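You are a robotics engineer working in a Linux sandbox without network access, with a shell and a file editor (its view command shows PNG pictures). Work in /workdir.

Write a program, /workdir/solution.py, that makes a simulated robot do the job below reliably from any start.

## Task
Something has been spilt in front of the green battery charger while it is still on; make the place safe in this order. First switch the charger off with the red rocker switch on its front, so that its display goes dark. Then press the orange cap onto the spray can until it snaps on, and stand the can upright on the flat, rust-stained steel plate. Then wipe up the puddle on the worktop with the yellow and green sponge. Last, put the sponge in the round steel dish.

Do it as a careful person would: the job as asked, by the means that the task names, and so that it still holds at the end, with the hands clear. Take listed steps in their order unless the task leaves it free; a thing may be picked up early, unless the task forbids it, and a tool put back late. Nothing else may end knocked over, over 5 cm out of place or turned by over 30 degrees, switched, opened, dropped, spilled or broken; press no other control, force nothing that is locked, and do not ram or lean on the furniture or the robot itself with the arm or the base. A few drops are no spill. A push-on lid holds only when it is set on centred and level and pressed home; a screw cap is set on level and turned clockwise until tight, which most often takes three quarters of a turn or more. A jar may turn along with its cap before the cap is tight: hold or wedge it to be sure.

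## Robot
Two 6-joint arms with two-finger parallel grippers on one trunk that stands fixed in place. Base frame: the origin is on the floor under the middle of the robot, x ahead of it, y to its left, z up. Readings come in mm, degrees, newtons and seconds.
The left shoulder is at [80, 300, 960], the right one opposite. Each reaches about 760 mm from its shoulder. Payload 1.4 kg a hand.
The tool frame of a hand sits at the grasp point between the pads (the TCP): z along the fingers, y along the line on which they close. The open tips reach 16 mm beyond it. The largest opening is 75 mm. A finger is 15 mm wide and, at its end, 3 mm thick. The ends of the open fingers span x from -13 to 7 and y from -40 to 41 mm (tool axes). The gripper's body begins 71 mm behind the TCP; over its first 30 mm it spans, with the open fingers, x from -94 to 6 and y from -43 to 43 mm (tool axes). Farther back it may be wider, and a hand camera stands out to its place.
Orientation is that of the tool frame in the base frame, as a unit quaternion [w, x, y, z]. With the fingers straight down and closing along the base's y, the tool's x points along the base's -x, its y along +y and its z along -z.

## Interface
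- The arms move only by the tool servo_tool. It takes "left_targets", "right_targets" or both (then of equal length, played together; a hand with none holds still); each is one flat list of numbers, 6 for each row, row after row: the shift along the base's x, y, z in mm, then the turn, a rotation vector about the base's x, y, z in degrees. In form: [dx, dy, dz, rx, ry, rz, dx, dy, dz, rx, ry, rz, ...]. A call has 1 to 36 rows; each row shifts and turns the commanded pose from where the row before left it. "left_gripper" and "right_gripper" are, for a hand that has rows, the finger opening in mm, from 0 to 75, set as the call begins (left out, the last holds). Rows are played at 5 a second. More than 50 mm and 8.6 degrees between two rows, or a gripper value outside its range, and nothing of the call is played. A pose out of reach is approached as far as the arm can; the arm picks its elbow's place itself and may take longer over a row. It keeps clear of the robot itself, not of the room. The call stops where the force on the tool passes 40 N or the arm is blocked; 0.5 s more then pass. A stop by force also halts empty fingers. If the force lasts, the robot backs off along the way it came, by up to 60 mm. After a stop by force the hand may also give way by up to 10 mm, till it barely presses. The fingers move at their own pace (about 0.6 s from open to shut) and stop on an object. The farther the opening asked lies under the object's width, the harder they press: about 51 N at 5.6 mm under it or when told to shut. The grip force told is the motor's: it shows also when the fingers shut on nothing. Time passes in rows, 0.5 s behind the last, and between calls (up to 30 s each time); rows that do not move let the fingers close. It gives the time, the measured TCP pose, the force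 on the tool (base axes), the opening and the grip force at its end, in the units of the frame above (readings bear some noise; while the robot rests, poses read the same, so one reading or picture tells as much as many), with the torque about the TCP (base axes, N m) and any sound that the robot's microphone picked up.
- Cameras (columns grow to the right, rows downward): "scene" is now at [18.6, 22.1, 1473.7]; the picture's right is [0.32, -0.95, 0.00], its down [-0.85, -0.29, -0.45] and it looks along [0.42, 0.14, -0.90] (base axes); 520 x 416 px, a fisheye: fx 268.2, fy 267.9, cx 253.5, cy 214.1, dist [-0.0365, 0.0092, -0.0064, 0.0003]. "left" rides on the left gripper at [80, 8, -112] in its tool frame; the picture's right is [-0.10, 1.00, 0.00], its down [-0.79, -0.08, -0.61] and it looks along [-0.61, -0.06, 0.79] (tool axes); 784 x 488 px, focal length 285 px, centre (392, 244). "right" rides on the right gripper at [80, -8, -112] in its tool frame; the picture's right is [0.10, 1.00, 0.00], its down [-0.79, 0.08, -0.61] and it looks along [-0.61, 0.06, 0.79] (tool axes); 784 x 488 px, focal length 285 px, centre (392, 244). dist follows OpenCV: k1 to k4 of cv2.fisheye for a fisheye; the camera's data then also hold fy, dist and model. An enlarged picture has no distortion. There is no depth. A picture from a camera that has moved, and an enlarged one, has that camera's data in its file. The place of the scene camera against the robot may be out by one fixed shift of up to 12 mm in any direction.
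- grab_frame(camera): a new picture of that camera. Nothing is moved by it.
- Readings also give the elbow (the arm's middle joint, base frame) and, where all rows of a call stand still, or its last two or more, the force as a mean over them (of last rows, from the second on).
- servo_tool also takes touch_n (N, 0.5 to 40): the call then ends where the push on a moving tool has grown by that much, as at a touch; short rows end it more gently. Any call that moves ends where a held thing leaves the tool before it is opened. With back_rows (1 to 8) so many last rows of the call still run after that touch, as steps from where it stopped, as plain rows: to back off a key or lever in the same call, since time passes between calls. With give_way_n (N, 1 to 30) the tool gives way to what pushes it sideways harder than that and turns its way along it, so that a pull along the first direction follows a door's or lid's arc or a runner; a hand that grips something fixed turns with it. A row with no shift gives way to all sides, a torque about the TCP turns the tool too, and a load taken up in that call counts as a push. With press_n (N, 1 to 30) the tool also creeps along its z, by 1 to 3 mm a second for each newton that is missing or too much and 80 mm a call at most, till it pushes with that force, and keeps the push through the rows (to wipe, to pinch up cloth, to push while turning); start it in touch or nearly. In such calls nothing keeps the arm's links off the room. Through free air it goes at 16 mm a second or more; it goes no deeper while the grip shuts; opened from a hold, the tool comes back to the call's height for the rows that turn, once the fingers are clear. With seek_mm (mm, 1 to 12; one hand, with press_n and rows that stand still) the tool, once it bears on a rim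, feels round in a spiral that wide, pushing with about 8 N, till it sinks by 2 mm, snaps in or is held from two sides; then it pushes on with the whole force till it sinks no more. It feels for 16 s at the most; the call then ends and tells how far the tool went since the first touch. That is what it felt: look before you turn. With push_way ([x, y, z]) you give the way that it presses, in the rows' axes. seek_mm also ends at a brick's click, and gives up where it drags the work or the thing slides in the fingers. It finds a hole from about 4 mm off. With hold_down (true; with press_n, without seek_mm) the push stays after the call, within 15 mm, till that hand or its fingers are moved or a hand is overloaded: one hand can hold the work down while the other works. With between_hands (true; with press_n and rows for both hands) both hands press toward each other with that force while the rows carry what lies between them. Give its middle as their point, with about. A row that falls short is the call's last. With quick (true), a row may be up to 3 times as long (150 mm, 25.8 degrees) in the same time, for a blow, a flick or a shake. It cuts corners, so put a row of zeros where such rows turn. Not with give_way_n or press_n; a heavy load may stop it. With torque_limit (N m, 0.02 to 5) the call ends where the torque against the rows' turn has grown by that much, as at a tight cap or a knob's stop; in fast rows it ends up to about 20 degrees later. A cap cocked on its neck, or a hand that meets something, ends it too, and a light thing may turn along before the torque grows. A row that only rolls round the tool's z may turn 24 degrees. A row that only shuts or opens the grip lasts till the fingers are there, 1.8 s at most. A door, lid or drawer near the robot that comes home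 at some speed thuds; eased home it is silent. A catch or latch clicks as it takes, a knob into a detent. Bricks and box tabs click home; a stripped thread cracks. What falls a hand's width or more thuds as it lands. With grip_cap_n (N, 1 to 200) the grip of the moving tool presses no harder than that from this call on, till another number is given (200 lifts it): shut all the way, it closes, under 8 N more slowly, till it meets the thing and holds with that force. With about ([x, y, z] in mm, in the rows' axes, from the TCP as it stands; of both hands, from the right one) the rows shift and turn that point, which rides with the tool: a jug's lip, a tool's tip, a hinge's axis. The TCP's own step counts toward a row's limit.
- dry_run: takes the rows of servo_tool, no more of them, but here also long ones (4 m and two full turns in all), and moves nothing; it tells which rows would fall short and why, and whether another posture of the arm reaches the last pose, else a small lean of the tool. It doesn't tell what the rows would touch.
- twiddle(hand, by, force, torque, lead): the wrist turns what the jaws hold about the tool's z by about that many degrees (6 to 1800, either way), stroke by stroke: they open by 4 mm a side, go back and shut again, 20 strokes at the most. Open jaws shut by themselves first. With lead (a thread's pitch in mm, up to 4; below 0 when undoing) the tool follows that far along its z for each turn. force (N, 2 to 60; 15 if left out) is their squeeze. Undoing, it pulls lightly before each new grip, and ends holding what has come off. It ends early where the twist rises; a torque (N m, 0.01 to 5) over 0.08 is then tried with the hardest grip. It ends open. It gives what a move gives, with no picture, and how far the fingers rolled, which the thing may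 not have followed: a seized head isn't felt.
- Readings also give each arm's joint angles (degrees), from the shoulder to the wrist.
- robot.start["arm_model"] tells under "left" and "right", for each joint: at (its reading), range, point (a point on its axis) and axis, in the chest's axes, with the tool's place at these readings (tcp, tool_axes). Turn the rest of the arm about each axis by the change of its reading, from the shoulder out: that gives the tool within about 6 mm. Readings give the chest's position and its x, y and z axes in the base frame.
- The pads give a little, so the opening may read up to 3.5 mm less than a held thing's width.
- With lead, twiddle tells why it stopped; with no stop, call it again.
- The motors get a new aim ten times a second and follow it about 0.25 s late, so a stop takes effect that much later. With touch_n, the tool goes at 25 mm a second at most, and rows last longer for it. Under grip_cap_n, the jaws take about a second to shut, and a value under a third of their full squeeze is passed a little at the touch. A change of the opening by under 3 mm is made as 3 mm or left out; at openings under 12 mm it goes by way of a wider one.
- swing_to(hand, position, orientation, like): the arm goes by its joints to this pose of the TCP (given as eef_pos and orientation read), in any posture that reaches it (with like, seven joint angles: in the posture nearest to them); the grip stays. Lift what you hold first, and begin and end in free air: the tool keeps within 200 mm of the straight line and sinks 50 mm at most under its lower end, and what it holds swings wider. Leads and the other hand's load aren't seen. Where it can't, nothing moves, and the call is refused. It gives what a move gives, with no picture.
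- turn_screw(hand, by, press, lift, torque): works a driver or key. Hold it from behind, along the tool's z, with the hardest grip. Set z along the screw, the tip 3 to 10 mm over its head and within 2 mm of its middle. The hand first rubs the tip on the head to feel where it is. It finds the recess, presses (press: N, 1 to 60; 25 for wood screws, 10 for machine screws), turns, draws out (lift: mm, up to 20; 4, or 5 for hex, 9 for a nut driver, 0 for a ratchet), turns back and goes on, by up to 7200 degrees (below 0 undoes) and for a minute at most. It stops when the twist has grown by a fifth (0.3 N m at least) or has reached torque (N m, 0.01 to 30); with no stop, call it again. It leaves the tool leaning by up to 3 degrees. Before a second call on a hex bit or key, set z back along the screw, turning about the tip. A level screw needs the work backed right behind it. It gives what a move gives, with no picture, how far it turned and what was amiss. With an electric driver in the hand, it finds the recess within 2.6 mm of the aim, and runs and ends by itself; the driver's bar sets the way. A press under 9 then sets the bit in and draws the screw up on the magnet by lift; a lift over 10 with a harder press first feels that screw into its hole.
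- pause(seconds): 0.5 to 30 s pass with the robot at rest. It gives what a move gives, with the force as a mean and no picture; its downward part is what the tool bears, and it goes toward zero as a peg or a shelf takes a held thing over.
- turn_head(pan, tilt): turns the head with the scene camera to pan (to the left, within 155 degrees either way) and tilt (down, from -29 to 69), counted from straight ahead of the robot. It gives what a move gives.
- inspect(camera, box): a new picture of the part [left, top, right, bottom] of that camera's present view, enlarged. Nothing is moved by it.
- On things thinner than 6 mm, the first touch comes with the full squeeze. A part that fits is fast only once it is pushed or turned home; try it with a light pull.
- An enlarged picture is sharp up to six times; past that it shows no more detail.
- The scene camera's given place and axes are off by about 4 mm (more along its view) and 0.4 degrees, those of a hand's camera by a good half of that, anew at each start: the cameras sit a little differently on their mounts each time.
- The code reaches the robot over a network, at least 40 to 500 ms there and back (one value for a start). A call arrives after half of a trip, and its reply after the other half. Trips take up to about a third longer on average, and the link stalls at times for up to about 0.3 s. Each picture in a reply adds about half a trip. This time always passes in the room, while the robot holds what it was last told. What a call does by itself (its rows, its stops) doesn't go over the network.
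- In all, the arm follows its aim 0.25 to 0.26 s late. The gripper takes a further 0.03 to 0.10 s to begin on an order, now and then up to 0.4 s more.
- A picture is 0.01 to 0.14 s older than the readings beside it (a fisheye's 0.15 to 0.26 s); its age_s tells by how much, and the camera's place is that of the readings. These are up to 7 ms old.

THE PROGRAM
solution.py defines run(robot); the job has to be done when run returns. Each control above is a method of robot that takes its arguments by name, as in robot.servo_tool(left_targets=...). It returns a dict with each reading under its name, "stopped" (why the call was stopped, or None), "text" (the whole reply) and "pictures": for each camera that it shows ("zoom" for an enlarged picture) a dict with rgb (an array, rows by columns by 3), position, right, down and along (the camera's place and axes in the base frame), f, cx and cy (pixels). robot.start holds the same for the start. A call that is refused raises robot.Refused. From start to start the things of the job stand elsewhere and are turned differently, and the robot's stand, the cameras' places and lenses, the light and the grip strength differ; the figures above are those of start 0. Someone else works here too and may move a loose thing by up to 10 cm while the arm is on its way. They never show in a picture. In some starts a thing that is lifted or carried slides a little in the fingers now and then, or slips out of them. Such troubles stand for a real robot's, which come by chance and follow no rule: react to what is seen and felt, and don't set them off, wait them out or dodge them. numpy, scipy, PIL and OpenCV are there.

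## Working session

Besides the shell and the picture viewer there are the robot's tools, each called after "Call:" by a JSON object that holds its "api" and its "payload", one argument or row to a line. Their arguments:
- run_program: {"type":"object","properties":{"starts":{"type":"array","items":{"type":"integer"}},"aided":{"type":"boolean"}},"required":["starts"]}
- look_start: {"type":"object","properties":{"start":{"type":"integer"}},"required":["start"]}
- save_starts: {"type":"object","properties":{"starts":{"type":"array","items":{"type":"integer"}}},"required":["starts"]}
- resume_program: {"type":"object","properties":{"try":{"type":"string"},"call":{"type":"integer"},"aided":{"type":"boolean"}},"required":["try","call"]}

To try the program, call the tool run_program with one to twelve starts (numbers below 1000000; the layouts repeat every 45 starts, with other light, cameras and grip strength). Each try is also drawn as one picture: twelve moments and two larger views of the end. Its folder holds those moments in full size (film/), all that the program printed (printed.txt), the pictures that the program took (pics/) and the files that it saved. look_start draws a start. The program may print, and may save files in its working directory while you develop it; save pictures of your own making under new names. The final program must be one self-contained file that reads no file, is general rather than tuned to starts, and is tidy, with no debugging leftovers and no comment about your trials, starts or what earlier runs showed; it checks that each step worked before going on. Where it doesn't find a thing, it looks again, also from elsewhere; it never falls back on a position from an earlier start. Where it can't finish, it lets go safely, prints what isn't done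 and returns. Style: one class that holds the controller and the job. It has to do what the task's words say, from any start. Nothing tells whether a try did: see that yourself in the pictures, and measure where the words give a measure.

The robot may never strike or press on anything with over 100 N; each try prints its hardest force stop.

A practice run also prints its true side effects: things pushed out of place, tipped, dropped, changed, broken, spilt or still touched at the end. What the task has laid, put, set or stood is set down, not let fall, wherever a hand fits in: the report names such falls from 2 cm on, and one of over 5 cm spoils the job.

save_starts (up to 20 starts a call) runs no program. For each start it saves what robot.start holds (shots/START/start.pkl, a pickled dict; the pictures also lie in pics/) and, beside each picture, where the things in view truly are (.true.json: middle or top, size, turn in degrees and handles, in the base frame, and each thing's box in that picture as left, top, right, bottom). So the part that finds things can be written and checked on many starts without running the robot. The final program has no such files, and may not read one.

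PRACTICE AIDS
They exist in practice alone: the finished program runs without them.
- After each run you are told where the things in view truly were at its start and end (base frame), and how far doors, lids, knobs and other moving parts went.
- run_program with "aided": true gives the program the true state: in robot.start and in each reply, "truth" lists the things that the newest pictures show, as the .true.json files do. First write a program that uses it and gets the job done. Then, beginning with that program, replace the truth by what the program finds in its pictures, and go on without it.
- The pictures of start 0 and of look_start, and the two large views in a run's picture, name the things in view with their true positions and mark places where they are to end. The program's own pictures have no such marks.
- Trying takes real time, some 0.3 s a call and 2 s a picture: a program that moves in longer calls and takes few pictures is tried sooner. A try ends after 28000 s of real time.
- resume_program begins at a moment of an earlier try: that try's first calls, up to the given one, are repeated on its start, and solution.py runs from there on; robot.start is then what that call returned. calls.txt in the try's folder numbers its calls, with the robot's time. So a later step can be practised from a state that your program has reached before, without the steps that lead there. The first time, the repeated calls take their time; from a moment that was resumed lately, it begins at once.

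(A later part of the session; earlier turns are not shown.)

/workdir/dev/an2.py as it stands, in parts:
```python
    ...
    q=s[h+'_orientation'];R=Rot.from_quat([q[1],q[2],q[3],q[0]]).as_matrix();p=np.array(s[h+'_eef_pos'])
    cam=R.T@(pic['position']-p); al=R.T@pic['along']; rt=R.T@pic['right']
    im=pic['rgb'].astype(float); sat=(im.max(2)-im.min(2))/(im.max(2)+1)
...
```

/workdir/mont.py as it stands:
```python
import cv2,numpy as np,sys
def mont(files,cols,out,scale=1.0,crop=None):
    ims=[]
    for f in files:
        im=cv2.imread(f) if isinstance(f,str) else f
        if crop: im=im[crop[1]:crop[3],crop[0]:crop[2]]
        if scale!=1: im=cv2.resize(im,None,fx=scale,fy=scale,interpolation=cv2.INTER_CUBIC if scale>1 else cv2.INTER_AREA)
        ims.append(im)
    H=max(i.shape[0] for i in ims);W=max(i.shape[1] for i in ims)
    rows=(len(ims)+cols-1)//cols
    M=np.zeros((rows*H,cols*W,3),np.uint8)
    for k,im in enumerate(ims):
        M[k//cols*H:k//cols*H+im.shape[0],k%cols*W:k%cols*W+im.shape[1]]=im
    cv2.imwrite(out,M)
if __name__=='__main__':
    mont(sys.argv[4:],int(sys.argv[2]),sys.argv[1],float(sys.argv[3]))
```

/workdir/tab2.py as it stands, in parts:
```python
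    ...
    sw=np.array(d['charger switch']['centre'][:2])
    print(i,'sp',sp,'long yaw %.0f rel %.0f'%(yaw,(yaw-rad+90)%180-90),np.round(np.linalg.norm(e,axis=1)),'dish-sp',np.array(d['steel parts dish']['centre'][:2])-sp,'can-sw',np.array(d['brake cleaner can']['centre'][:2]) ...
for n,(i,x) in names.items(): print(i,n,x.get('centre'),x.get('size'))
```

```bash
cd /workdir; cat > dev/p1_geom.py <<'E'
# ---------------------------------------------------------------- geometry

def unit(v):
    v = np.asarray(v, float)
    return v / np.maximum(np.linalg.norm(v, axis=-1, keepdims=True), 1e-9)


def turn(vector):
    """Rotation matrix of a rotation vector in degrees."""
    return Rotation.from_rotvec(vector, degrees=True).as_matrix()


def turn_between(old, new):
    """Rotation vector, in degrees, that takes one set of axes to another."""
    return Rotation.from_matrix(new @ old.T).as_rotvec(degrees=True)


def swing(old, new):
    """The least rotation that takes one direction to another."""
    axis = np.cross(unit(old), unit(new))
    return turn(unit(axis) * np.degrees(np.arctan2(np.linalg.norm(axis), unit(old) @ unit(new))))


def heading(v):
    return float(np.degrees(np.arctan2(v[1], v[0])))


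def level(angle):
    """Horizontal unit vector with this heading."""
    return np.array([np.cos(np.radians(angle)), np.sin(np.radians(angle)), 0.0])


def wrap(angle, period=360.0):
    return (angle + period / 2) % period - period / 2


def apart(a, b):
    """Horizontal distance."""
    return float(np.hypot(a[0] - b[0], a[1] - b[1]))


def tool_axes(bearing, lean, roll=0.0):
    """Tool frame whose fingers lean out of straight down towards a bearing."""
    return turn([0, 0, bearing]) @ turn([0, -lean, 0]) @ np.diag([-1.0, 1, -1]) @ turn([0, 0, roll])


def ring(radius, height, count=48):
    angle = np.arange(count) * 2 * np.pi / count
    return np.c_[radius * np.cos(angle), radius * np.sin(angle), np.full(count, float(height))]


def rounded_rectangle(length, width, corner, height):
    arc = ring(corner, height, 24)
    middle = np.sign(ring(1, 0, 24) @ turn([0, 0, 1]).T) * [length / 2 - corner, width / 2 - corner, 0]
    return arc + middle


def grid(*ranges):
    return np.stack(np.meshgrid(*ranges, indexing="ij"), -1).reshape(-1, len(ranges)).astype(float)


E
cat > dev/p2_vis.py <<'E'
# ---------------------------------------------------------------- pictures

def project(pic, points):
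    """Pixels of base frame points, in a plain or a fisheye picture."""
    seen = (np.asarray(points, float) - pic["position"]) @ np.array([pic["right"], pic["down"], pic["along"]]).T
    scale = 1 / np.maximum(seen[..., 2], 1.0)
    if pic.get("model") == "fisheye":
        across = np.maximum(np.hypot(seen[..., 0], seen[..., 1]), 1e-9)
        angle = np.arctan2(across, seen[..., 2])
        scale = angle * np.polyval([*pic["dist"][::-1], 1.0], angle ** 2) / across
    return seen[..., :2] * scale[..., None] * [pic["f"], pic.get("fy", pic["f"])] + [pic["cx"] - 0.5, pic["cy"] - 0.5]


def rays(pic, pixels):
    flat = (np.asarray(pixels, float) - [pic["cx"] - 0.5, pic["cy"] - 0.5]) / pic["f"]
    return unit(flat @ np.array([pic["right"], pic["down"]]) + pic["along"])


def at_height(pic, pixels, height):
    """Where the rays of these pixels meet a level plane."""
    way = rays(pic, pixels)
    return pic["position"] + way * ((height - pic["position"][2]) / way[..., 2:])


def sample(image, pixels):
    """Image values at fractional pixels; zero outside the picture."""
    flat = np.float32(pixels).reshape(-1, 2)
    padded = np.vstack([flat, np.zeros((-len(flat) % 512, 2), np.float32)]).reshape(-1, 512, 2)
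    values = cv2.remap(image, padded, None, cv2.INTER_LINEAR).reshape(-1, *image.shape[2:])
    return values[:len(flat)].reshape(*np.shape(pixels)[:-1], *image.shape[2:])


def in_picture(pic, pixels, margin=0.0):
    size = np.array(pic["rgb"].shape[1::-1])
    return np.all((pixels >= margin) & (pixels <= size - 1 - margin), -1)


def develop(pic):
    """Adds a white-balanced image and soft masks of the job's colours to a picture."""
    image = cv2.GaussianBlur(np.float32(pic["rgb"]) / 255, (0, 0), 0.9)
    top, bottom = image.max(2), image.min(2)
    pale = (top - bottom < 0.2 * top) & (top > 0.35) & (top < 0.97)
    if pale.mean() > 0.03:
        white = np.median(image[pale], 0)
        image = image * np.float32(white.mean() / white)
    hue, saturation, value = cv2.split(cv2.cvtColor(image, cv2.COLOR_RGB2HSV))
    masks = {}
    for name, (middle, spread, least) in COLOURS.items():
        masks[name] = np.float32(np.clip((spread - np.abs(wrap(hue - middle))) / (0.3 * spread), 0, 1)
                                 * np.clip((saturation - least) / 0.12, 0, 1) * np.clip((value - 0.06) / 0.06, 0, 1))
    masks["sponge"] = np.minimum(masks["green"] + masks["yellow"], 1)
    return dict(pic, image=image, value=value, saturation=saturation, **masks)


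def blobs(mask, least):
    """Pixel lists of the patches of a soft mask, the largest first."""
    count, labels, stats, _ = cv2.connectedComponentsWithStats(np.uint8(mask > 0.5))
    order = sorted(range(1, count), key=lambda k: -stats[k, cv2.CC_STAT_AREA])
    return [np.argwhere(labels == k)[:, ::-1] for k in order if stats[k, cv2.CC_STAT_AREA] >= least]


def edge_points(pic, line, colour, middle, spacing=1.5):
    """Evenly spaced points on a 3D polyline, with picture normals that point away from a middle."""
    along = np.r_[0, np.cumsum(np.linalg.norm(np.diff(project(pic, line), axis=0), axis=1))]
    step = spacing * pic["f"] / np.linalg.norm(line[0] - pic["position"])
    marks = np.arange(step / 2, max(along[-1], step), step)
    points, ahead = (np.stack([np.interp(marks + d, along, line[:, k]) for k in range(3)], 1) for d in (0, 0.01))
    pixels = project(pic, points)
    normals = unit(project(pic, ahead) - pixels) @ [[0, 1], [-1, 0]]
    normals *= np.sign(np.sum(normals * (pixels - project(pic, middle))))
    return points, normals, colour


def hull_edge(pic, points, colour):
    corners = cv2.convexHull(np.float32(project(pic, points)), returnPoints=False)[:, 0]
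    return edge_points(pic, points[np.r_[corners, corners[0]]], colour, points.mean(0))


def cap_outline(pic, place, axes):
    return [hull_edge(pic, place + CAP_SHAPE @ axes.T, "orange")]


def rocker_outline(pic, place, axes):
    return [hull_edge(pic, place + ROCKER_SHAPE @ axes.T, "red")]


def sponge_outline(pic, place, axes):
    return [hull_edge(pic, place + SPONGE_SHAPE @ axes.T, "sponge"),
            hull_edge(pic, place + SPONGE_SHAPE[SPONGE_SHAPE[:, 2] >= SPONGE_SEAM] @ axes.T, "green")]


def can_outline(pic, place, axes):
    """The upper edge of the label's orange band, the can's flanks and the label's lower edge."""
    eye = (pic["position"] - place) @ axes
    facing, half = heading(eye), np.degrees(np.arccos(CAN_RADIUS / max(np.hypot(eye[0], eye[1]), 40)))

    def edge(angles, heights, colour, inner):
        line = np.array([CAN_RADIUS * level(facing + a) + h * UP for a, h in np.broadcast(angles, heights)])
        return edge_points(pic, place + line @ axes.T, colour, place + axes @ (CAN_RADIUS * level(facing) + inner * UP))

    front = np.linspace(-0.9, 0.9, 25) * half
    parts = [edge(front, BAND_TOP, "orange", 60), edge(front, LABEL_FOOT, None, 60)]
    for side in (-half, half):
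        parts.append(edge(side, [BAND_TOP - 1, BAND_TOP - 12], "orange", BAND_TOP - 6))
        parts.append(edge(side, [BAND_TOP - 13, LABEL_FOOT + 2], None, 60))
    return parts


def best_shift(pic, parts, shifts, gap):
    """The shift that best puts each coloured edge's colour inside it and none outside."""
    score = np.zeros(len(shifts))
    for points, normals, colour in parts:
        if colour:
            mask = cv2.blur(pic[colour], (int(gap) | 1,) * 2)
            pixels = project(pic, points[::2] + shifts[:, None])
            step = gap * normals[::2]
            score += np.sum((sample(mask, pixels - step) - sample(mask, pixels + step))
                            * in_picture(pic, pixels + step), 1)
    return shifts[np.argmax(score)]


def find_edges(pic, points, normals, colour, reach):
    """How far along each normal the picture's edge lies, in pixels, and how sure that is."""
    offsets = np.arange(-np.ceil(reach) - 4, np.ceil(reach) + 5)
    pixels = project(pic, points)[:, None] + offsets[:, None] * normals[:, None]
    strip = sample(pic["image"], pixels)
    contrast = np.linalg.norm(strip[:, 2:] - strip[:, :-2], axis=2) / (0.25 + strip[:, 1:-1].max(2))
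    before, peak, after = contrast[:, 2:-4], contrast[:, 3:-3], contrast[:, 4:-2]
    score = np.minimum(peak / 0.08, 1 + peak) * ((peak >= before) & (peak > after) & (peak > 0.025))
    if colour:
        mask = sample(pic[colour], pixels)
        score = score * np.clip(mask[:, :-8] - mask[:, 8:], 0, 1)
    score = score * np.exp(-0.5 * (offsets[4:-4] / reach) ** 2) * in_picture(pic, pixels[:, 4:-4], 4)
    best = np.arange(len(points)), np.argmax(score, 1)
    fine = 0.5 * (before[best] - after[best]) / np.minimum(before[best] - 2 * peak[best] + after[best], -1e-6)
    return offsets[4:-4][best[1]] + np.clip(fine, -1, 1), np.minimum(score[best], 1)


def fit(pic, outline, place, axes, shifts, slack):
    """Fits a thing's outline to a picture, beginning with the best of some shifts.

    slack tells how free each of its three shifts (mm) and turns (degrees) is. Gives its
    place, its axes and the share of its coloured edges that the picture bears out.
    """
    pixel = pic["f"] / np.linalg.norm(place - pic["position"])
    place = place + best_shift(pic, outline(pic, place, axes), shifts, 2.5 * pixel)
    prior, moved, share = np.diag(1 / np.square(np.asarray(slack, float))), np.zeros(6), 0.0
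    for millimetres in (5, 5, 4, 3, 2, 1.5, 1, 1):
        reach = max(millimetres * pixel, 2.5)
        parts = outline(pic, place, axes)
        points, normals = (np.vstack([part[k] for part in parts]) for k in (0, 1))
        misses, sure = (np.hstack(column) for column in zip(*(find_edges(pic, *part, reach) for part in parts)))
        pixels = project(pic, points)
        nudges = [*np.eye(3), *(np.radians(np.cross(axis, points - place)) for axis in np.eye(3))]
        slopes = np.stack([np.sum((project(pic, points + 0.1 * n) - pixels) * normals, 1) / 0.1 for n in nudges], 1)
        step = np.zeros(6)
        for _ in range(4):
            weights = sure / (1 + ((misses - slopes @ step) / (0.35 * reach)) ** 2) ** 2 / (0.6 * pixel) ** 2
            step = np.linalg.solve(slopes.T @ (weights[:, None] * slopes) + prior,
                                   slopes.T @ (weights * misses) - prior @ moved)
        place, axes, moved = place + step[:3], turn(step[3:]) @ axes, moved + step
        coloured = np.hstack([np.full(len(part[0]), part[2] is not None) for part in parts])
        share = np.mean(((np.abs(misses - slopes @ step) < max(0.8 * pixel, 1.2)) & (sure > 0.15))[coloured])
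    return place, axes, float(share)


E
cat > dev/p0_head.py <<'E'
import cv2
import numpy as np
from scipy.spatial.transform import Rotation

UP = np.array([0.0, 0.0, 1.0])
WORKTOP = 910.0
CAP_RADIUS, CAP_HEIGHT = 33.0, 45.5
CAN_RADIUS, CAN_HEIGHT, BAND_TOP, LABEL_FOOT = 32.0, 162.0, 126.0, 3.0
SPONGE_SEAM = 24.0
# hue, its spread and the least saturation
COLOURS = {"orange": (22, 12, 0.5), "red": (-2, 16, 0.4), "teal": (168, 26, 0.18),
           "green": (128, 36, 0.2), "yellow": (51, 16, 0.33)}

E
cat > dev/p3_shapes.py <<'E'
CAP_SHAPE = np.vstack([ring(r, h, 72) for r, h in ((33, 0), (32.6, 40.5), (32.1, 43), (30.6, 44.8), (28, 45.5))])
ROCKER_SHAPE = np.vstack([rounded_rectangle(38, 24, 2, h)[:, [2, 1, 0]] for h in (0, 5)])
SPONGE_SHAPE = np.vstack([rounded_rectangle(90 - 2 * i, 60 - 2 * i, 7 - i, h) for i, h in ((2, 0), (0, 3), (0, SPONGE_SEAM), (0, 30), (2, 32))])
E
cat > dev/lib.py <<'E'
import sys,json,pickle,glob,os
sys.path.insert(0,'/workdir')
from mont import mont
for f in ('p0_head','p1_geom','p2_vis','p3_shapes'): exec(open(f'/workdir/dev/{f}.py').read())
np.set_printoptions(precision=1,suppress=True,linewidth=170)
def truth(i): return {t['name']:t for t in json.load(open(f'/workdir/shots/{i%45}/pics/000_scene.true.json'))['things']}
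def foot(T,n): return np.r_[T[n]['centre'][:2],910.0]
def sponge_yaw(t):
    c=np.array(t['corners'])[:,:2]; e=[c[1]-c[0],c[2]-c[1]]; e.sort(key=np.linalg.norm); return heading(e[1])
def draw(im,pic,parts,col=(0,255,0)):
    for P,N,c in parts:
        for u in project(pic,P): cv2.circle(im,(int(u[0]*16),int(u[1]*16)),10,col,-1,cv2.LINE_AA,4)
def tiltv(ax): return turn_between(np.eye(3),swing(UP,ax[:,2]))[:2]
E
cat > dev/an4.py <<'E'
exec(open('dev/lib.py').read())
ims=[]
for i in (0,2,6):
    L=pickle.load(open(f'runs/007_start{i}/log.pkl','rb')); T=truth(i)
    for k,(t,o) in enumerate(L):
        if t=='scene': continue
        pic=develop(list(o['pictures'].values())[0]); im=pic['rgb'][...,::-1].copy()
        s=f'{i} {t} f{pic["f"]:.0f}'
        for n,ol,p,ax in(('cap',cap_outline,foot(T,'lid'),np.eye(3)),('can',can_outline,foot(T,'brake cleaner can'),np.eye(3)),('sw',rocker_outline,np.array(T['charger switch']['centre'])+[-4,0,0],turn([0,12,0])),('sp',sponge_outline,foot(T,'sponge'),turn([0,0,sponge_yaw(T['sponge'])]))):
            if not in_picture(pic,project(pic,p+[0,0,{'can':120,'sw':0}.get(n,20)]),10): continue
            if t=='tile': sh=grid(np.arange(-20,21,2),np.arange(-20,21,2),[0]); sl=[20,20,20,.01,.01,5]
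            else:
                sh=grid(np.arange(-12,13,6),np.arange(-20,21,2),np.arange(-20,21,2)); sl=[20,20,20,4,4,4]
            q,a,share=fit(pic,ol,p,ax,sh,sl)
            draw(im,pic,ol(pic,q,a))
            s+=f' | {n} {q-p} {turn_between(ax,a)} {share:.2f}'
        print(s)
        if (i,t) in((0,'cantop'),(0,'cap'),(0,'sw'),(2,'r1')) or (i==6 and k in(1,3)): ims.append(im)
mont(ims,2,'v/m1.png')
E
time python3 dev/an4.py
```

```text
0 tile f777 | cap [ 7.7 -2.  -9.3] [-0.  -0.  -1.6] 0.76 | can [ 3.1 -2.4 -3.1] [ 0.  -0.   2.1] 0.68 | sw [ 52.5  10.1 -43.8] [-0.  -0.   1.5] 0.96
0 tile f950 | cap [ 7.6 -2.1 -9.3] [-0.  -0.  -3.4] 1.00 | sw [ 34.8   4.8 -27.6] [-0.  -0.   0.1] 0.74
0 tile f807 | sp [-21.2   5.2  26. ] [ 0.  -0.   0.4] 0.88
0 l0 f285 | cap [  7.   -0.6 -12.9] [ 2.3 -0.1 -0.7] 1.00 | can [-0.3  1.8  1.8] [ 1.6 -3.4 -2. ] 0.78 | sw [ 17.8  -7.7 -14.2] [ -0.3 -12.2  -3.9] 1.00
0 l1 f285 | cap [ 5.2  3.4 -8.8] [ 2.1 -0.6  4.3] 0.99 | can [ 4.7  5.7 -0.2] [ 1.8 -2.7  0.5] 0.91 | sw [ 24.5  -5.9 -10.9] [ 3.  -1.3  7. ] 1.00
0 cantop f772 | can [ 0.6  5.6 -2.3] [ 1.7  0.8 -0. ] 0.88 | sw [ 29.7  -6.8 -12.4] [ 1.5 -2.   1.4] 1.00
0 l2 f285 | cap [ 5.9  1.1 -7. ] [ 0.9 -0.8  2.7] 0.82 | can [ 4.6  4.5 -2.2] [ 1.3  2.6 -0.5] 0.71 | sw [19.6 -5.9 -5.7] [ 5.2 11.9 -1.1] 1.00
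0 l3 f285 | cap [ 6.7  4.5 -4.7] [ 2.3 -0.1 -1.8] 0.97 | can [  8.7   6.7 -15.1] [ 4.3 -1.7  0.1] 0.22 | sw [24.1  1.1 -6. ] [-0.7 11.4  1.3] 1.00
0 sw f1158 | sw [39.   4.1 -8.1] [1.7 3.5 0.1] 1.00
0 l4 f285 | cap [ 6.   5.6 -2.1] [2.3 0.1 0.1] 0.97 | can [ -8.7  23.  -12.1] [ 3.4 -2.9  0.4] 0.00 | sw [ 6.5  0.1 -6.2] [  0.6  -2.4 -14.1] 0.96
0 cap f992 | cap [ 6.8  5.7 -2.5] [ 2.2  0.1 -0.1] 0.89 | sw [36.   6.8 -2.3] [1.4 5.1 1. ] 1.00
0 r0 f285 | cap [14.7  6.2  5.3] [ 2.3 -0.9  8.5] 0.95 | can [  8.3 -11.4   7.1] [-3.  3.  0.] 0.83 | sw [44.1 26.8  1.6] [ 2.6 -0.4  4.7] 0.92 | sp [-10.5   0.2   3.8] [ 1.7  1.6 -0.8] 0.63
0 r1 f285 | cap [14.3  1.7  6.7] [2.7 0.1 1.2] 0.95 | can [  9.2 -12.3   8.3] [ 1.2  1.5 -0.1] 0.96 | sw [51.  32.2  5.8] [1.2 2.2 7.4] 0.96 | sp [-7.6 -2.2  1.5] [ 1.5  0.4 -1.4] 0.53
2 tile f777 | cap [ 9.9 -1.4 -2.1] [-0.  -0.  -0.2] 0.71 | can [ 5.5 -0.8  3. ] [-0.  -0.   1.2] 0.66 | sw [ 61.   11.7 -38.7] [-0.  -0.   1.7] 0.99
2 tile f950 | cap [10.3 -1.3 -2.7] [-0.  -0.  -1.5] 1.00 | can [ 6.2 -1.   2.4] [-0.  -0.   0.6] 0.75 | sw [ 46.2   7.5 -26.6] [-0. -0.  2.] 0.80
2 tile f807 | sp [-29.2   9.5  40.5] [0. 0. 0.] 0.83
2 l0 f285 | cap [11.1 -3.  -4.9] [-0.2 -1.8  1.1] 1.00 | can [ 8.1  0.  -2.4] [-0.4  0.9 -1.1] 0.77 | sw [ 43.5  -6.8 -11.6] [1.3 2.7 2. ] 0.97 | sp [-5.8 12.5  2.2] [ 4.4 -0.5  2.1] 0.33
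2 l1 f285 | cap [ 4.6 -1.1 -1.7] [ 0.4  0.1 -1.3] 0.58 | can [2.6 1.2 2.7] [ 0.2 -3.3  0.2] 0.93 | sw [ 27.9 -10.3  -5. ] [ 1.5 -1.3  0.5] 0.61
2 cantop f772 | can [-0.5  0.9  0.7] [ 0.1 -0.2  0. ] 0.98 | sw [29.1 -9.9 -5.4] [ 1.4 -1.2 -0.2] 0.60
2 l2 f285 | cap [ 5.  -1.5 -0.8] [-0.6 -1.9 -1.6] 0.78 | can [3.5 1.4 0.8] [ 0.  -0.2  0. ] 0.67 | sw [29.3 -5.7 -0.1] [-0.   0.3  0.3] 0.69
2 l3 f285 | cap [5.4 0.2 0.2] [ 0.4 -1.6  1. ] 0.94 | can [4.4 2.7 1.6] [ 0.8 -0.7  0.3] 0.54 | sw [26.5  4.6  0.9] [-3.  10.   0.5] 1.00
2 sw f1158 | can [7.9 2.  1.8] [-0.  -0.2  0. ] 0.49 | sw [35.5  6.7 -0.1] [-0.8  3.8  0.7] 1.00
2 l4 f285 | cap [1.3 0.4 1. ] [-0.1 -0.2 -1.4] 0.95 | can [2.3 2.6 1.6] [-0.4  0.8  0.1] 0.46 | sw [22.   5.7  2.6] [-0.8  1.7  2.2] 0.99
2 cap f992 | cap [1.6 0.1 0.7] [-0.2 -0.1  0.5] 0.85 | sw [31.   7.9  3.8] [-0.8  4.2  1.5] 1.00
2 r0 f285 | cap [ 0.  12.4 -5.1] [ 2.5 -0.  12.1] 0.95 | can [ 5.9  9.6 -0.7] [ 2.  -2.7  0.4] 0.80 | sw [ 33.  46. -13.] [1.7 1.1 8. ] 0.94 | sp [-13.4  -2.6   6.7] [-0.6 -3.1 -1. ] 0.55
2 r1 f285 | cap [ 0.3  5.  -2.5] [1.9 0.8 0.9] 0.94 | can [ 4.8 12.3 -1.1] [ 1.2  1.3 -0.2] 0.97 | sw [36.7 45.3 -6.9] [0.3 3.6 9.2] 0.95 | sp [-11.7  -4.3   1.9] [0.8 0.  0.9] 0.50
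6 tile f777 | can [ 3.9 -5.4  1.7] [-0.  0. -1.] 0.68 | sw [ 74.5   8.  -56.6] [-0.  -0.   0.3] 0.69
6 tile f950 | cap [ 8.9 -5.4 -4.7] [ 0.  -0.   0.2] 0.85 | can [ 4.  -5.2  1.6] [-0.   0.  -0.9] 0.72 | sw [ 54.7   3.5 -39.4] [-0.  -0.   0.1] 0.96
6 tile f808 | sp [-25.6   5.8  34.5] [ 0.  -0.  -0.1] 0.96
6 l0 f285 | cap [  9.8 -14.7   5.9] [-2.2 -2.6  4.1] 0.93 | can [ 13.7 -11.5   8.9] [-3.4 -4.8  1. ] 0.56 | sw [-12. -20. -20.] [0. 0. 0.] 0.00 | sp [-21.8  14.2  34.7] [-0.5  0.3 -1.3] 0.36
6 l1 f285 | cap [ 8.8 -8.8  7.4] [-2.5 -3.4  2.5] 0.88 | can [ 0.9 -6.1  9.4] [-2.6 -4.5  0.6] 0.86 | sw [-12. -20. -20.] [0. 0. 0.] 0.00
6 cantop f772 | can [-3.3 -5.3  7.3] [-2.2 -1.  -0. ] 0.88 | sw [-12. -20. -20.] [0. 0. 0.] 0.00
6 l2 f285 | cap [11.5 -9.2  4.7] [ 0.1  3.6 -0.3] 0.78 | can [ 6.8 -2.8  9.4] [-1.8 -3.   0.3] 0.78 | sw [-12. -20. -20.] [0. 0. 0.] 0.00
6 l3 f285 | cap [ 4.5 -6.8  1.1] [-2.1 -3.5  5.2] 0.89 | can [ 0.4 -4.7 -3.2] [-3.5  0.1 -0.1] 0.18 | sw [12.1 -0.9  2.2] [-4.7 11.2  2.4] 1.00
6 sw f1158 | sw [26.2  1.9  0.5] [-3.4  3.5  0.9] 1.00
6 l4 f285 | cap [ 3.6 -2.3  1.2] [-3.2  0.2 -0.6] 0.71 | can [-16.4 -25.3 -19.5] [-2.1  3.1  0. ] 0.00 | sw [7.5 3.8 2.5] [-3.6 -3.4 -3.8] 0.99
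6 cap f992 | cap [-1.  -2.9  2.4] [-2.7 -0.4 -0. ] 0.66 | sw [23.6  7.2  5. ] [-3.1  2.6  1.7] 1.00
6 r0 f285 | cap [-2.7 13.3  3.1] [ 0.9 -2.5 -0.5] 0.95 | sw [18.  45.1  3.7] [ 2.2 -3.   9.7] 0.98 | sp [-8.4  2.8 15.3] [-0.6 -1.   1.6] 0.89
6 r1 f285 | cap [ 6.2 28.1 -2.4] [ 0.8 -1.8 -1.8] 0.39 | sw [19.2 47.6  6.6] [-0.7 -1.  10.9] 0.96 | sp [-7.1 -0.5 11.4] [-0.5 -1.8  1.4] 0.55
real	0m5.103s
user	0m4.988s
sys	0m0.236s
```

View /workdir/v/m1.png

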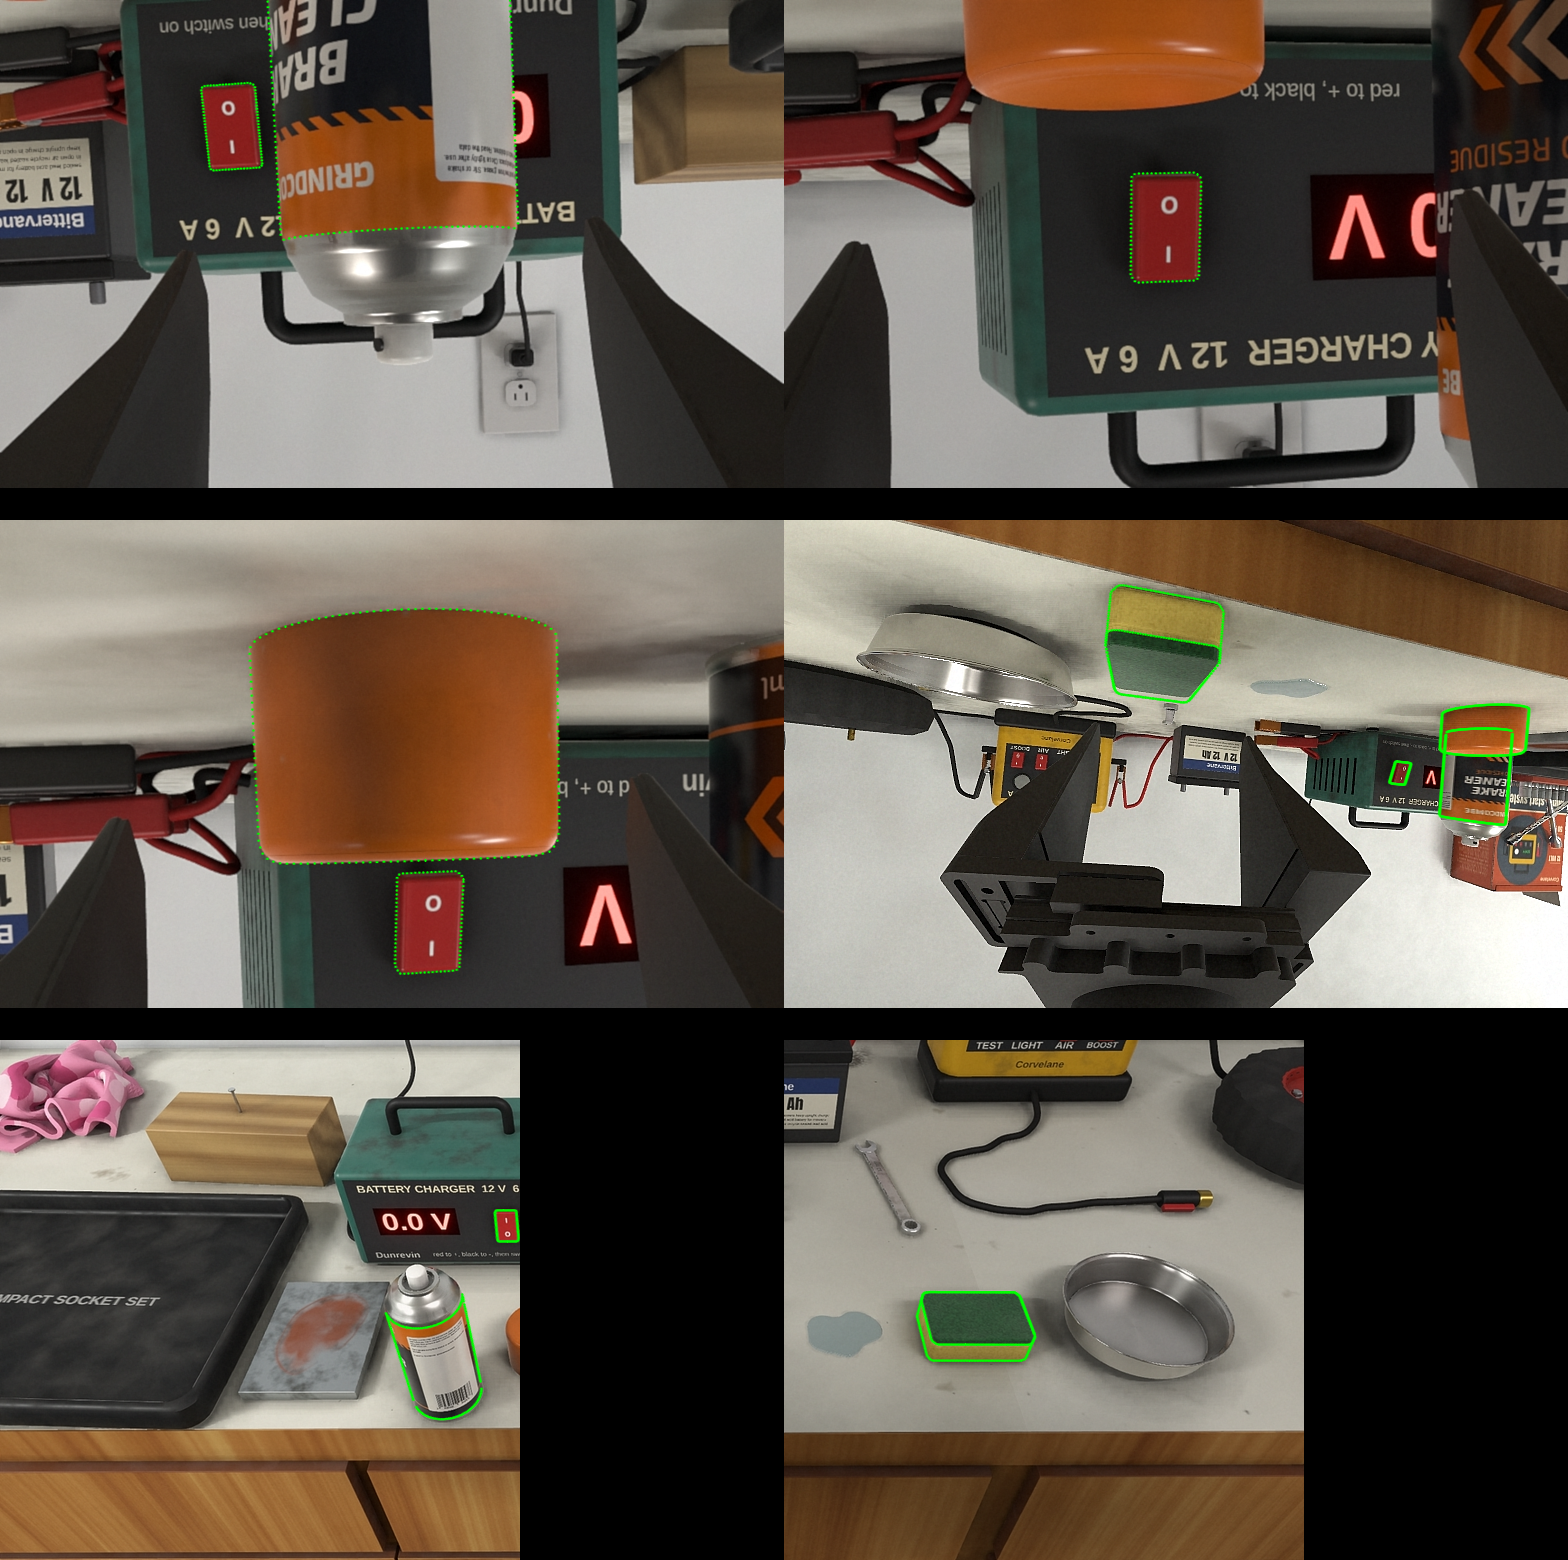

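```bash
cd /workdir; cat > dev/an5.py <<'E'
exec(open('dev/lib.py').read())
from scipy.optimize import least_squares
from scipy.spatial import cKDTree
import scipy.sparse as sp
obs=[];cams={}
for i in (0,2,6):
    L=pickle.load(open(f'runs/007_start{i}/log.pkl','rb')); T=truth(i)
    for k,(t,o) in enumerate(L):
        if t=='scene': continue
        pic=develop(list(o['pictures'].values())[0])
        key=(i,{'cantop':'l1','sw':'l3','cap':'l4'}.get(t,t))
        for n,ol,p,ax in(('cap',cap_outline,foot(T,'lid'),np.eye(3)),('can',can_outline,foot(T,'brake cleaner can'),np.eye(3)),('sw',rocker_outline,np.array(T['charger switch']['centre'])+[-4,0,0],turn([0,12,0])),('sp',sponge_outline,foot(T,'sponge'),turn([0,0,sponge_yaw(T['sponge'])]))):
            if not in_picture(pic,project(pic,p+[0,0,{'can':120,'sw':0}.get(n,20)]),10): continue
            if t=='tile': sh=grid(np.arange(-20,21,2),np.arange(-20,21,2),[0]); sl=[20,20,20,.01,.01,5]
            else: sh=grid(np.arange(-12,13,6),np.arange(-20,21,2),np.arange(-20,21,2)); sl=[20,20,20,4,4,4]
            q,a,share=fit(pic,ol,p,ax,sh,sl)
            if share<0.5: continue
            U=[]
            for P,N,c in ol(pic,q,a):
                m,s=find_edges(pic,P,N,c,3); U.append((project(pic,P)+m[:,None]*N)[(s>0.5)&(abs(m)<3)])
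            obs.append((cams.setdefault(key,len(cams)),{k:v for k,v in pic.items() if k in('position','right','down','along','f','cx','cy')},n,ol,p,ax,U))
names='capr0 capr1 caph capc canR band lfoot swh sww swt swx swz spL spW spH seam spc spe'.split()
x0=np.array([33,32.4,45.5,5,32,126,3,34,22,5,0,0,93,63,32,24,8,2.])
def setshape(v):
    global CAP_SHAPE,CAN_RADIUS,BAND_TOP,LABEL_FOOT,ROCKER_SHAPE,SPONGE_SHAPE,SPONGE_SEAM
    r0,r1,h,c,CAN_RADIUS,BAND_TOP,LABEL_FOOT,sh,sw,st,_,_,L,W,H,SPONGE_SEAM,sc,e=v
    CAP_SHAPE=np.vstack([ring(r0,0,72)]+[ring(r1-c+c*np.cos(a),h-c+c*np.sin(a),72) for a in np.radians([0,30,60,90])])
    ROCKER_SHAPE=np.vstack([rounded_rectangle(sh,sw,2,h)[:,[2,1,0]] for h in(0,st)])
    SPONGE_SHAPE=np.vstack([rounded_rectangle(L-2*i,W-2*i,sc-i,h) for i,h in((e,0),(0,e),(0,SPONGE_SEAM),(0,H-e),(e,H))])
n0=len(x0)
def res(x,blocks=False):
    setshape(x[:n0]); out=[]
    for ci,pic,n,ol,p,ax,U in obs:
        d=x[n0+6*ci:n0+6*ci+6]; Rr=turn(d[3:]); pc=dict(pic,position=pic['position']+d[:3],right=Rr@pic['right'],down=Rr@pic['down'],along=Rr@pic['along'])
        pp=p+([x[10],0,x[11]] if n=='sw' else 0); r=[]
        for (P,N,c),u in zip(ol(pc,pp,ax),U):
            if len(u)==0: continue
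            uv=project(pc,P); j=cKDTree(uv).query(u)[1]; r.append(np.sum((u-uv[j])*N[j],1))
        out.append(np.hstack(r))
    pri=(x[n0:].reshape(-1,6)/[4,4,4,1,1,1]).ravel()
    return out if blocks else np.r_[np.hstack(out),pri]
x=np.r_[x0,np.zeros(6*len(cams))]
B=res(x,True); S=sp.lil_matrix((len(res(x)),len(x))); r=0
for o,b in zip(obs,B): S[r:r+len(b),:n0]=1; S[r:r+len(b),n0+6*o[0]:n0+6*o[0]+6]=1; r+=len(b)
for k in range(6*len(cams)): S[r+k,n0+k]=1
S=S.tocsr()
for it in range(25):
    r0=res(x); J=np.zeros((len(r0),len(x)))
    for k in range(n0): xx=x.copy(); xx[k]+=.05; J[:,k]=(res(xx)-r0)/.05
    for k in range(6):
        xx=x.copy(); xx[n0+k::6]+=.05; d=(res(xx)-r0)/.05
        for c in range(len(cams)): J[:,n0+6*c+k]=d*S[:,n0+6*c+k].toarray()[:,0]
    sc=max(0.7,20*0.7**it); w=1/(1+(r0/sc)**2); w[-6*len(cams):]=1
    x=x-np.linalg.solve(J.T@(w[:,None]*J)+1.0*np.eye(len(x)),J.T@(w*r0))
print({a:round(b,2) for a,b in zip(names,x.tolist())})
for k,c in cams.items(): print(k,x[n0+6*c:n0+6*c+6],[f'{o[2]}:{np.median(abs(b)):.2f}' for o,b in zip(obs,res(x,True)) if o[0]==c])
E
time python3 dev/an5.py
```

```text
{'capr0': 32.07, 'capr1': 31.92, 'caph': 45.52, 'capc': 4.58, 'canR': 32.16, 'band': 125.96, 'lfoot': 4.73, 'swh': 34.09, 'sww': 21.97, 'swt': 6.28, 'swx': -0.24, 'swz': 0.35, 'spL': 93.92, 'spW': 64.08, 'spH': 32.27, 'seam': 24.93, 'spc': 8.35, 'spe': 1.76}
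(0, 'tile') [-1.1 -0.4 -1.2  0.3 -0.1  0.2] ['cap:0.18', 'can:0.31', 'sw:0.31', 'cap:0.24', 'sw:0.58', 'sp:0.18']
(0, 'l0') [-4.9 -4.4  0.2 -2.1 -0.6  1.8] ['cap:0.29', 'can:0.39', 'sw:0.50']
(0, 'l1') [-4.7 -7.8 -0.  -1.9 -0.6  1.8] ['cap:0.32', 'can:0.35', 'sw:0.51', 'can:0.49', 'sw:0.35']
(0, 'l2') [ -5.1 -10.4   0.4  -1.5  -0.6   2.2] ['cap:0.15', 'can:0.39', 'sw:0.24']
(0, 'l3') [ -1.2 -10.3  -2.6  -1.6  -1.7   2.3] ['cap:0.34', 'sw:0.35', 'sw:0.14']
(0, 'l4') [-2.2 -9.8 -1.5 -1.8 -1.6  1.8] ['cap:0.33', 'sw:0.30', 'cap:0.29', 'sw:0.40']
(0, 'r0') [ 0.7 -5.9 -0.7 -1.4 -0.6  1.9] ['cap:0.39', 'can:0.42', 'sw:0.70', 'sp:0.25']
(0, 'r1') [ 0.3 -2.9  1.3 -1.5 -0.4  2. ] ['cap:0.35', 'can:0.62', 'sw:0.22', 'sp:0.27']
(2, 'tile') [-0.8 -0.7 -7.4  0.3  0.   0.1] ['cap:0.11', 'can:0.46', 'sw:0.36', 'cap:0.18', 'can:0.34', 'sw:0.69', 'sp:0.18']
(2, 'l0') [-0.7 -2.   0.9  0.   0.1  0.3] ['cap:0.15', 'can:0.41', 'sw:0.31']
(2, 'l1') [-0.1 -0.7  0.7 -0.1  0.4  0. ] ['cap:0.16', 'can:0.39', 'sw:0.46', 'can:0.24', 'sw:0.78']
(2, 'l2') [-0.7 -1.2  0.4  0.1  0.2  0.1] ['cap:0.17', 'can:0.38', 'sw:0.32']
(2, 'l3') [ 1.  -1.1 -1.9  0.3 -0.1  0.4] ['cap:0.20', 'can:0.91', 'sw:0.17', 'sw:0.26']
(2, 'l4') [ 0.1 -1.1 -0.9  0.1 -0.   0.2] ['cap:0.35', 'sw:0.26', 'cap:0.31', 'sw:0.45']
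(2, 'r0') [-0.6  3.  -1.5 -0.5 -1.5 -0.6] ['cap:0.19', 'can:1.50', 'sw:0.23', 'sp:0.33']
(2, 'r1') [-1.2  5.3 -0.5 -0.6 -1.6 -0.4] ['cap:0.18', 'can:0.64', 'sw:0.17', 'sp:0.26']
(6, 'tile') [-2.7 -0.8 -6.3  0.5 -0.2  0.3] ['can:0.33', 'sw:0.36', 'cap:0.37', 'can:0.35', 'sw:0.33', 'sp:0.13']
(6, 'l0') [ -5.  -12.2  -0.4   2.2   0.9   3.1] ['cap:0.24', 'can:0.86']
(6, 'l1') [ 3.2  1.3 -3.4  2.1  1.  -0.2] ['cap:0.26', 'can:0.46', 'can:0.32']
(6, 'l2') [ -2.5  -3.3 -10.6   1.4  -0.6   1.2] ['cap:0.24', 'can:1.05']
(6, 'l3') [ 5.3  4.1 -3.   2.9  0.5  0. ] ['cap:0.44', 'sw:0.32', 'sw:0.24']
(6, 'l4') [ 2.1  2.3 -1.8  2.7  0.8 -0.2] ['cap:0.55', 'sw:0.67', 'cap:0.26', 'sw:0.18']
(6, 'r0') [ 2.2  1.  -2.4  0.6  2.  -1.6] ['cap:0.15', 'sw:0.29', 'sp:0.18']
(6, 'r1') [ 1.9  3.1 -0.8  0.6  2.4 -1.4] ['sw:0.32', 'sp:0.16']
real	0m36.084s
user	0m38.819s
sys	0m0.201s
```

```bash
cd /workdir; cat > dev/p0_head.py <<'E'
import cv2
import numpy as np
from scipy.spatial.transform import Rotation

UP = np.array([0.0, 0.0, 1.0])
SIDE = {"left": 1.0, "right": -1.0}

# The things' sizes in mm; heights count from the worktop.
WORKTOP = 910.0
CAP_RADIUS, CAP_HEIGHT = 32.0, 45.5
CAN_RADIUS, CAN_HEIGHT, BAND_TOP, LABEL_FOOT = 32.1, 162.0, 126.0, 4.7
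ROCKER_HEIGHT = 69.0
PLATE_SIZE = (150.0, 110.0, 12.0)
SPONGE_SIZE, SPONGE_SEAM = (94.0, 64.0, 32.0), 25.0
DISH_RADIUS, DISH_HEIGHT = 74.0, 42.0

# Hue, its spread and the least saturation of each colour.
COLOURS = {"orange": (22, 12, 0.5), "red": (-2, 16, 0.4), "teal": (168, 26, 0.18),
           "green": (128, 36, 0.2), "yellow": (51, 16, 0.33), "wood": (29, 16, 0.45)}

E
cat > dev/p3_shapes.py <<'E'
CAP_SHAPE = np.vstack([ring(CAP_RADIUS, 0, 72)] + [
    ring(CAP_RADIUS - 4.6 + 4.6 * np.cos(a), CAP_HEIGHT - 4.6 + 4.6 * np.sin(a), 72) for a in np.radians([0, 30, 60, 90])])
ROCKER_SHAPE = np.vstack([rounded_rectangle(34, 22, 2, depth)[:, ::-1] for depth in (0, 6.3)]) @ turn([0, 12, 0]).T
SPONGE_SHAPE = np.vstack([rounded_rectangle(SPONGE_SIZE[0] - 2 * inset, SPONGE_SIZE[1] - 2 * inset, 8.3 - inset, height)
                          for inset, height in ((1.8, 0), (0, 1.8), (0, SPONGE_SEAM), (0, 30.4), (1.8, 32.2))])


E
cat > dev/p4_arm.py <<'E'
# ---------------------------------------------------------------- reach and clearance

def arm_posture(hand, places, axes):
    """Wrist, wrist pitch joint and elbow for tool poses, and the room left to the joints' limits."""
    foot = np.array([60.0, 300.0 * SIDE[hand], 960.0])
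    wrist = places + axes @ [-44.0, 0.0, -166.4]
    out = unit((wrist - foot) * [1, 1, 0])
    across, fingers = np.cross(UP, out), axes[..., 2]
    sideways = np.sum(fingers * across, -1, keepdims=True)
    link = unit(fingers - sideways * across)
    pitch_joint, shoulder = wrist - 74 * link, foot + 20 * out
    ahead, above = np.sum((pitch_joint - shoulder) * out, -1), pitch_joint[..., 2] - foot[2]
    span = np.hypot(ahead, above)
    upper = np.arctan2(ahead, above) - np.arccos(np.clip((264 ** 2 + span ** 2 - 252.2 ** 2) / (528 * span), -1, 1))
    elbow = shoulder + 264 * (out * np.sin(upper)[..., None] + UP * np.cos(upper)[..., None])
    forearm = pitch_joint - elbow
    bend = wrap(np.degrees(np.arctan2(np.sum(link * out, -1), link[..., 2])
                           - np.arctan2(np.sum(forearm * out, -1), forearm[..., 2])) - 13.76)
    roll = np.degrees(np.arccos(np.clip(np.sum(np.cross(across, link) * axes[..., 0], -1), -1, 1)))
    room = np.min([516 - span, span - 150, 2 * (88 - np.abs(bend)), 2 * (118 - roll),
                   2 * (80 - np.degrees(np.arcsin(np.abs(sideways[..., 0]).clip(0, 1))))], 0)
    return wrist, pitch_joint, elbow, room


def hand_spheres(hand, opening):
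    """Rows of x, y, z and radius, in tool axes, that cover the fingers, the body and the camera."""
    spheres = []
    for z, back, thick in ((13, -3, 3), (0, -13, 4), (-15, -21, 8), (-30, -33, 13), (-45, -52, 18), (-60, -88, 22)):
        for x in np.linspace(back + thick / 2, 6 - thick / 2, 2 + int(-back / 25)):
            spheres += [(x, side * (opening + thick) / 2, z, thick / 2) for side in (-1, 1)]
    spheres += [(x, y, z, 10) for x in (-84, -57, -31, -4) for y in (-34, -11, 11, 34) for z in (-80, -95)]
    spheres += [(-44, 0, -125, 36), (-44, 0, -166, 46), (83, 8 * SIDE[hand], -116, 16)]
    spheres += [(x, 5 * SIDE[hand], -122, 7) for x in (0, 15, 30, 45, 60)]
    return np.array(spheres, float)


def solid(middle, height, radius=0.0, size=(0.0, 0.0), yaw=0.0):
    """An upright obstacle on the worktop: a rectangle widened all round by a radius."""
    return np.array([middle[0], middle[1], 0.0]), turn([0, 0, yaw]), np.array(size) / 2, radius, WORKTOP + height


def distance_to(obstacle, points):
    middle, axes, half, radius, top = obstacle
    outside = np.abs(((points - middle) @ axes)[..., :2]) - half
    flat = np.linalg.norm(np.maximum(outside, 0), axis=-1) + np.minimum(outside.max(-1), 0) - radius
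    above = points[..., 2] - top
    return np.hypot(np.maximum(flat, 0), np.maximum(above, 0)) + np.minimum(np.maximum(flat, above), 0)


def clearance(hand, places, axes, spheres, obstacles):
    """For each tool pose, the least gap of the hand and the forearm to the obstacles, and the joints' room."""
    wrist, pitch_joint, elbow, room = arm_posture(hand, places, axes)
    links = [pitch_joint + share * (elbow - pitch_joint) for share in (0, 0.2, 0.4, 0.6)] + [(wrist + pitch_joint) / 2]
    points = np.concatenate([places[:, None] + spheres[:, :3] @ axes.swapaxes(1, 2), np.stack(links, 1)], 1)
    radii = np.r_[spheres[:, 3], np.full(len(links), 42.0)]
    return np.min([np.min(distance_to(obstacle, points) - radii, 1) for obstacle in obstacles], 0), room


def between(start, goal, count):
    """Poses on the straight way from one pose to another, the first left out."""
    share = np.arange(1, count + 1)[:, None] / count
    return start[0] + share * (goal[0] - start[0]), turn(share * turn_between(start[1], goal[1])) @ start[1]


E
sed -i "s/'p3_shapes')/'p3_shapes','p4_arm')/" dev/lib.py
cat > dev/an6.py <<'E'
exec(open('dev/lib.py').read())
def obst(T):
    sw=np.array(T['charger switch']['centre'])
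    return dict(table=solid([sw[0]-219+500,0],0,size=(1000,3000)),charger=solid(sw+[81,60,0],135,size=(150,220)),handle=solid(sw+[81,60,0],174,8,(0,120)),
      can=solid(foot(T,'brake cleaner can'),140,33),noz=solid(foot(T,'brake cleaner can'),162,18),cap=solid(foot(T,'lid'),46,33),plate=solid(foot(T,'steel plate'),12,size=(150,110),yaw=T['steel plate']['yaw']),dish=solid(foot(T,'steel parts dish'),42,75))
def ev(hand,G,pl,op,obs):
    A=np.array([tool_axes(*g) for g in G]); gs=[];rs=[]
    for f in pl:
        g,r=clearance(hand,f(A),A,hand_spheres(hand,op),obs); gs.append(g);rs.append(r)
    return np.min(gs,0),np.min(rs,0),A
for i in range(45):
    T=truth(i);O=obst(T); sw=np.array(T['charger switch']['centre']); cap=foot(T,'lid'); can=foot(T,'brake cleaner can')
    s=f'{i:2d}'
    G=grid(np.arange(-10,51,5),np.arange(50,86,5),np.arange(-100,101,20))
    tip=sw+[-5,0,-9]
    g,r,A=ev('left',G,[lambda A,d=d:tip+d-A@[0,0,16.] for d in([3,0,0],[-25,-10,0])],0,[v for k,v in O.items() if k not in('charger',)])
    ok=(A[:,0,2]>0.6); sc=np.minimum(np.minimum(g,30),r*1.0)-1000*~ok-0.02*abs(G[:,2]); k=np.argmax(sc); s+=f' SW {G[k]} gap {g[k]:.0f} room {r[k]:.0f}'
    sc=sc-1000*(G[:,2]!=0); k=np.argmax(sc); s+=f' (noroll {g[k]:.0f} {r[k]:.0f})'
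    G=grid(np.arange(-40,61,5),np.arange(44,70,2),[0])
    h=lambda A:unit(A[...,2]*[1,1,0])
    g,r,A=ev('left',G,[lambda A,d=d:cap+[0,0,29]-d*h(A) for d in(0,30)],75,[v for k,v in O.items() if k not in('cap','table')])
    g2,_,_=ev('left',G,[lambda A,d=d:cap+[0,0,29]-d*h(A) for d in(0,30)],75,[O['table']])
    r2=np.array([arm_posture('left',can+[0,0,162+6+29],tool_axes(heading(can-[60,300,0]),l))[3] for l in G[:,1]])
    sc=np.minimum(np.minimum(np.minimum(g,2*g2),25),np.minimum(r,r2)); k=np.argmax(sc); s+=f' CAP {G[k,:2]} gap {g[k]:.0f},{g2[k]:.0f} room {r[k]:.0f},{r2[k]:.0f}'
    sp=foot(T,'sponge'); y=sponge_yaw(T['sponge']); dish=foot(T,'steel parts dish')
    G=grid([wrap(y+a+b) for a in(0,180) for b in(-8,0,8)],np.arange(30,60,2),[0])
    g,r,A=ev('right',G,[lambda A,d=d:sp+[0,0,d+24] for d in(0,40)],75,[O['dish']])
    g2,_,_=ev('right',G,[lambda A:sp+[0,0,24]],75,[O['table']])
    r2=np.array([arm_posture('right',dish+[0,0,52+24],tool_axes(heading(dish-[60,-300,0]),l))[3] for l in G[:,1]])
    sc=np.minimum(np.minimum(np.minimum(g,2*g2),25),np.minimum(r,r2)); k=np.argmax(sc); s+=f' SP {G[k,:2].round()} gap {g[k]:.0f},{g2[k]:.0f} room {r[k]:.0f},{r2[k]:.0f}'
    print(s.replace('. ',' ').replace('.]',']').replace('  ',' '))
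E
time python3 dev/an6.py
```

```text
Traceback (most recent call last):
  File "/workdir/dev/an6.py", line 27, in <module>
    g,r,A=ev('right',G,[lambda A,d=d:sp+[0,0,d+24] for d in(0,40)],75,[O['dish']])
          ~~^^^^^^^^^^^^^^^^^^^^^^^^^^^^^^^^^^^^^^^^^^^^^^^^^^^^^^^^^^^^^^^^^^^^^^
  File "/workdir/dev/an6.py", line 9, in ev
    g,r=clearance(hand,f(A),A,hand_spheres(hand,op),obs); gs.append(g);rs.append(r)
        ~~~~~~~~~^^^^^^^^^^^^^^^^^^^^^^^^^^^^^^^^^^^^^^^
  File "<string>", line 54, in clearance
ValueError: operands could not be broadcast together with shapes (3,1) (90,76,3) 

real	0m0.594s
user	0m0.627s
sys	0m0.068s
```

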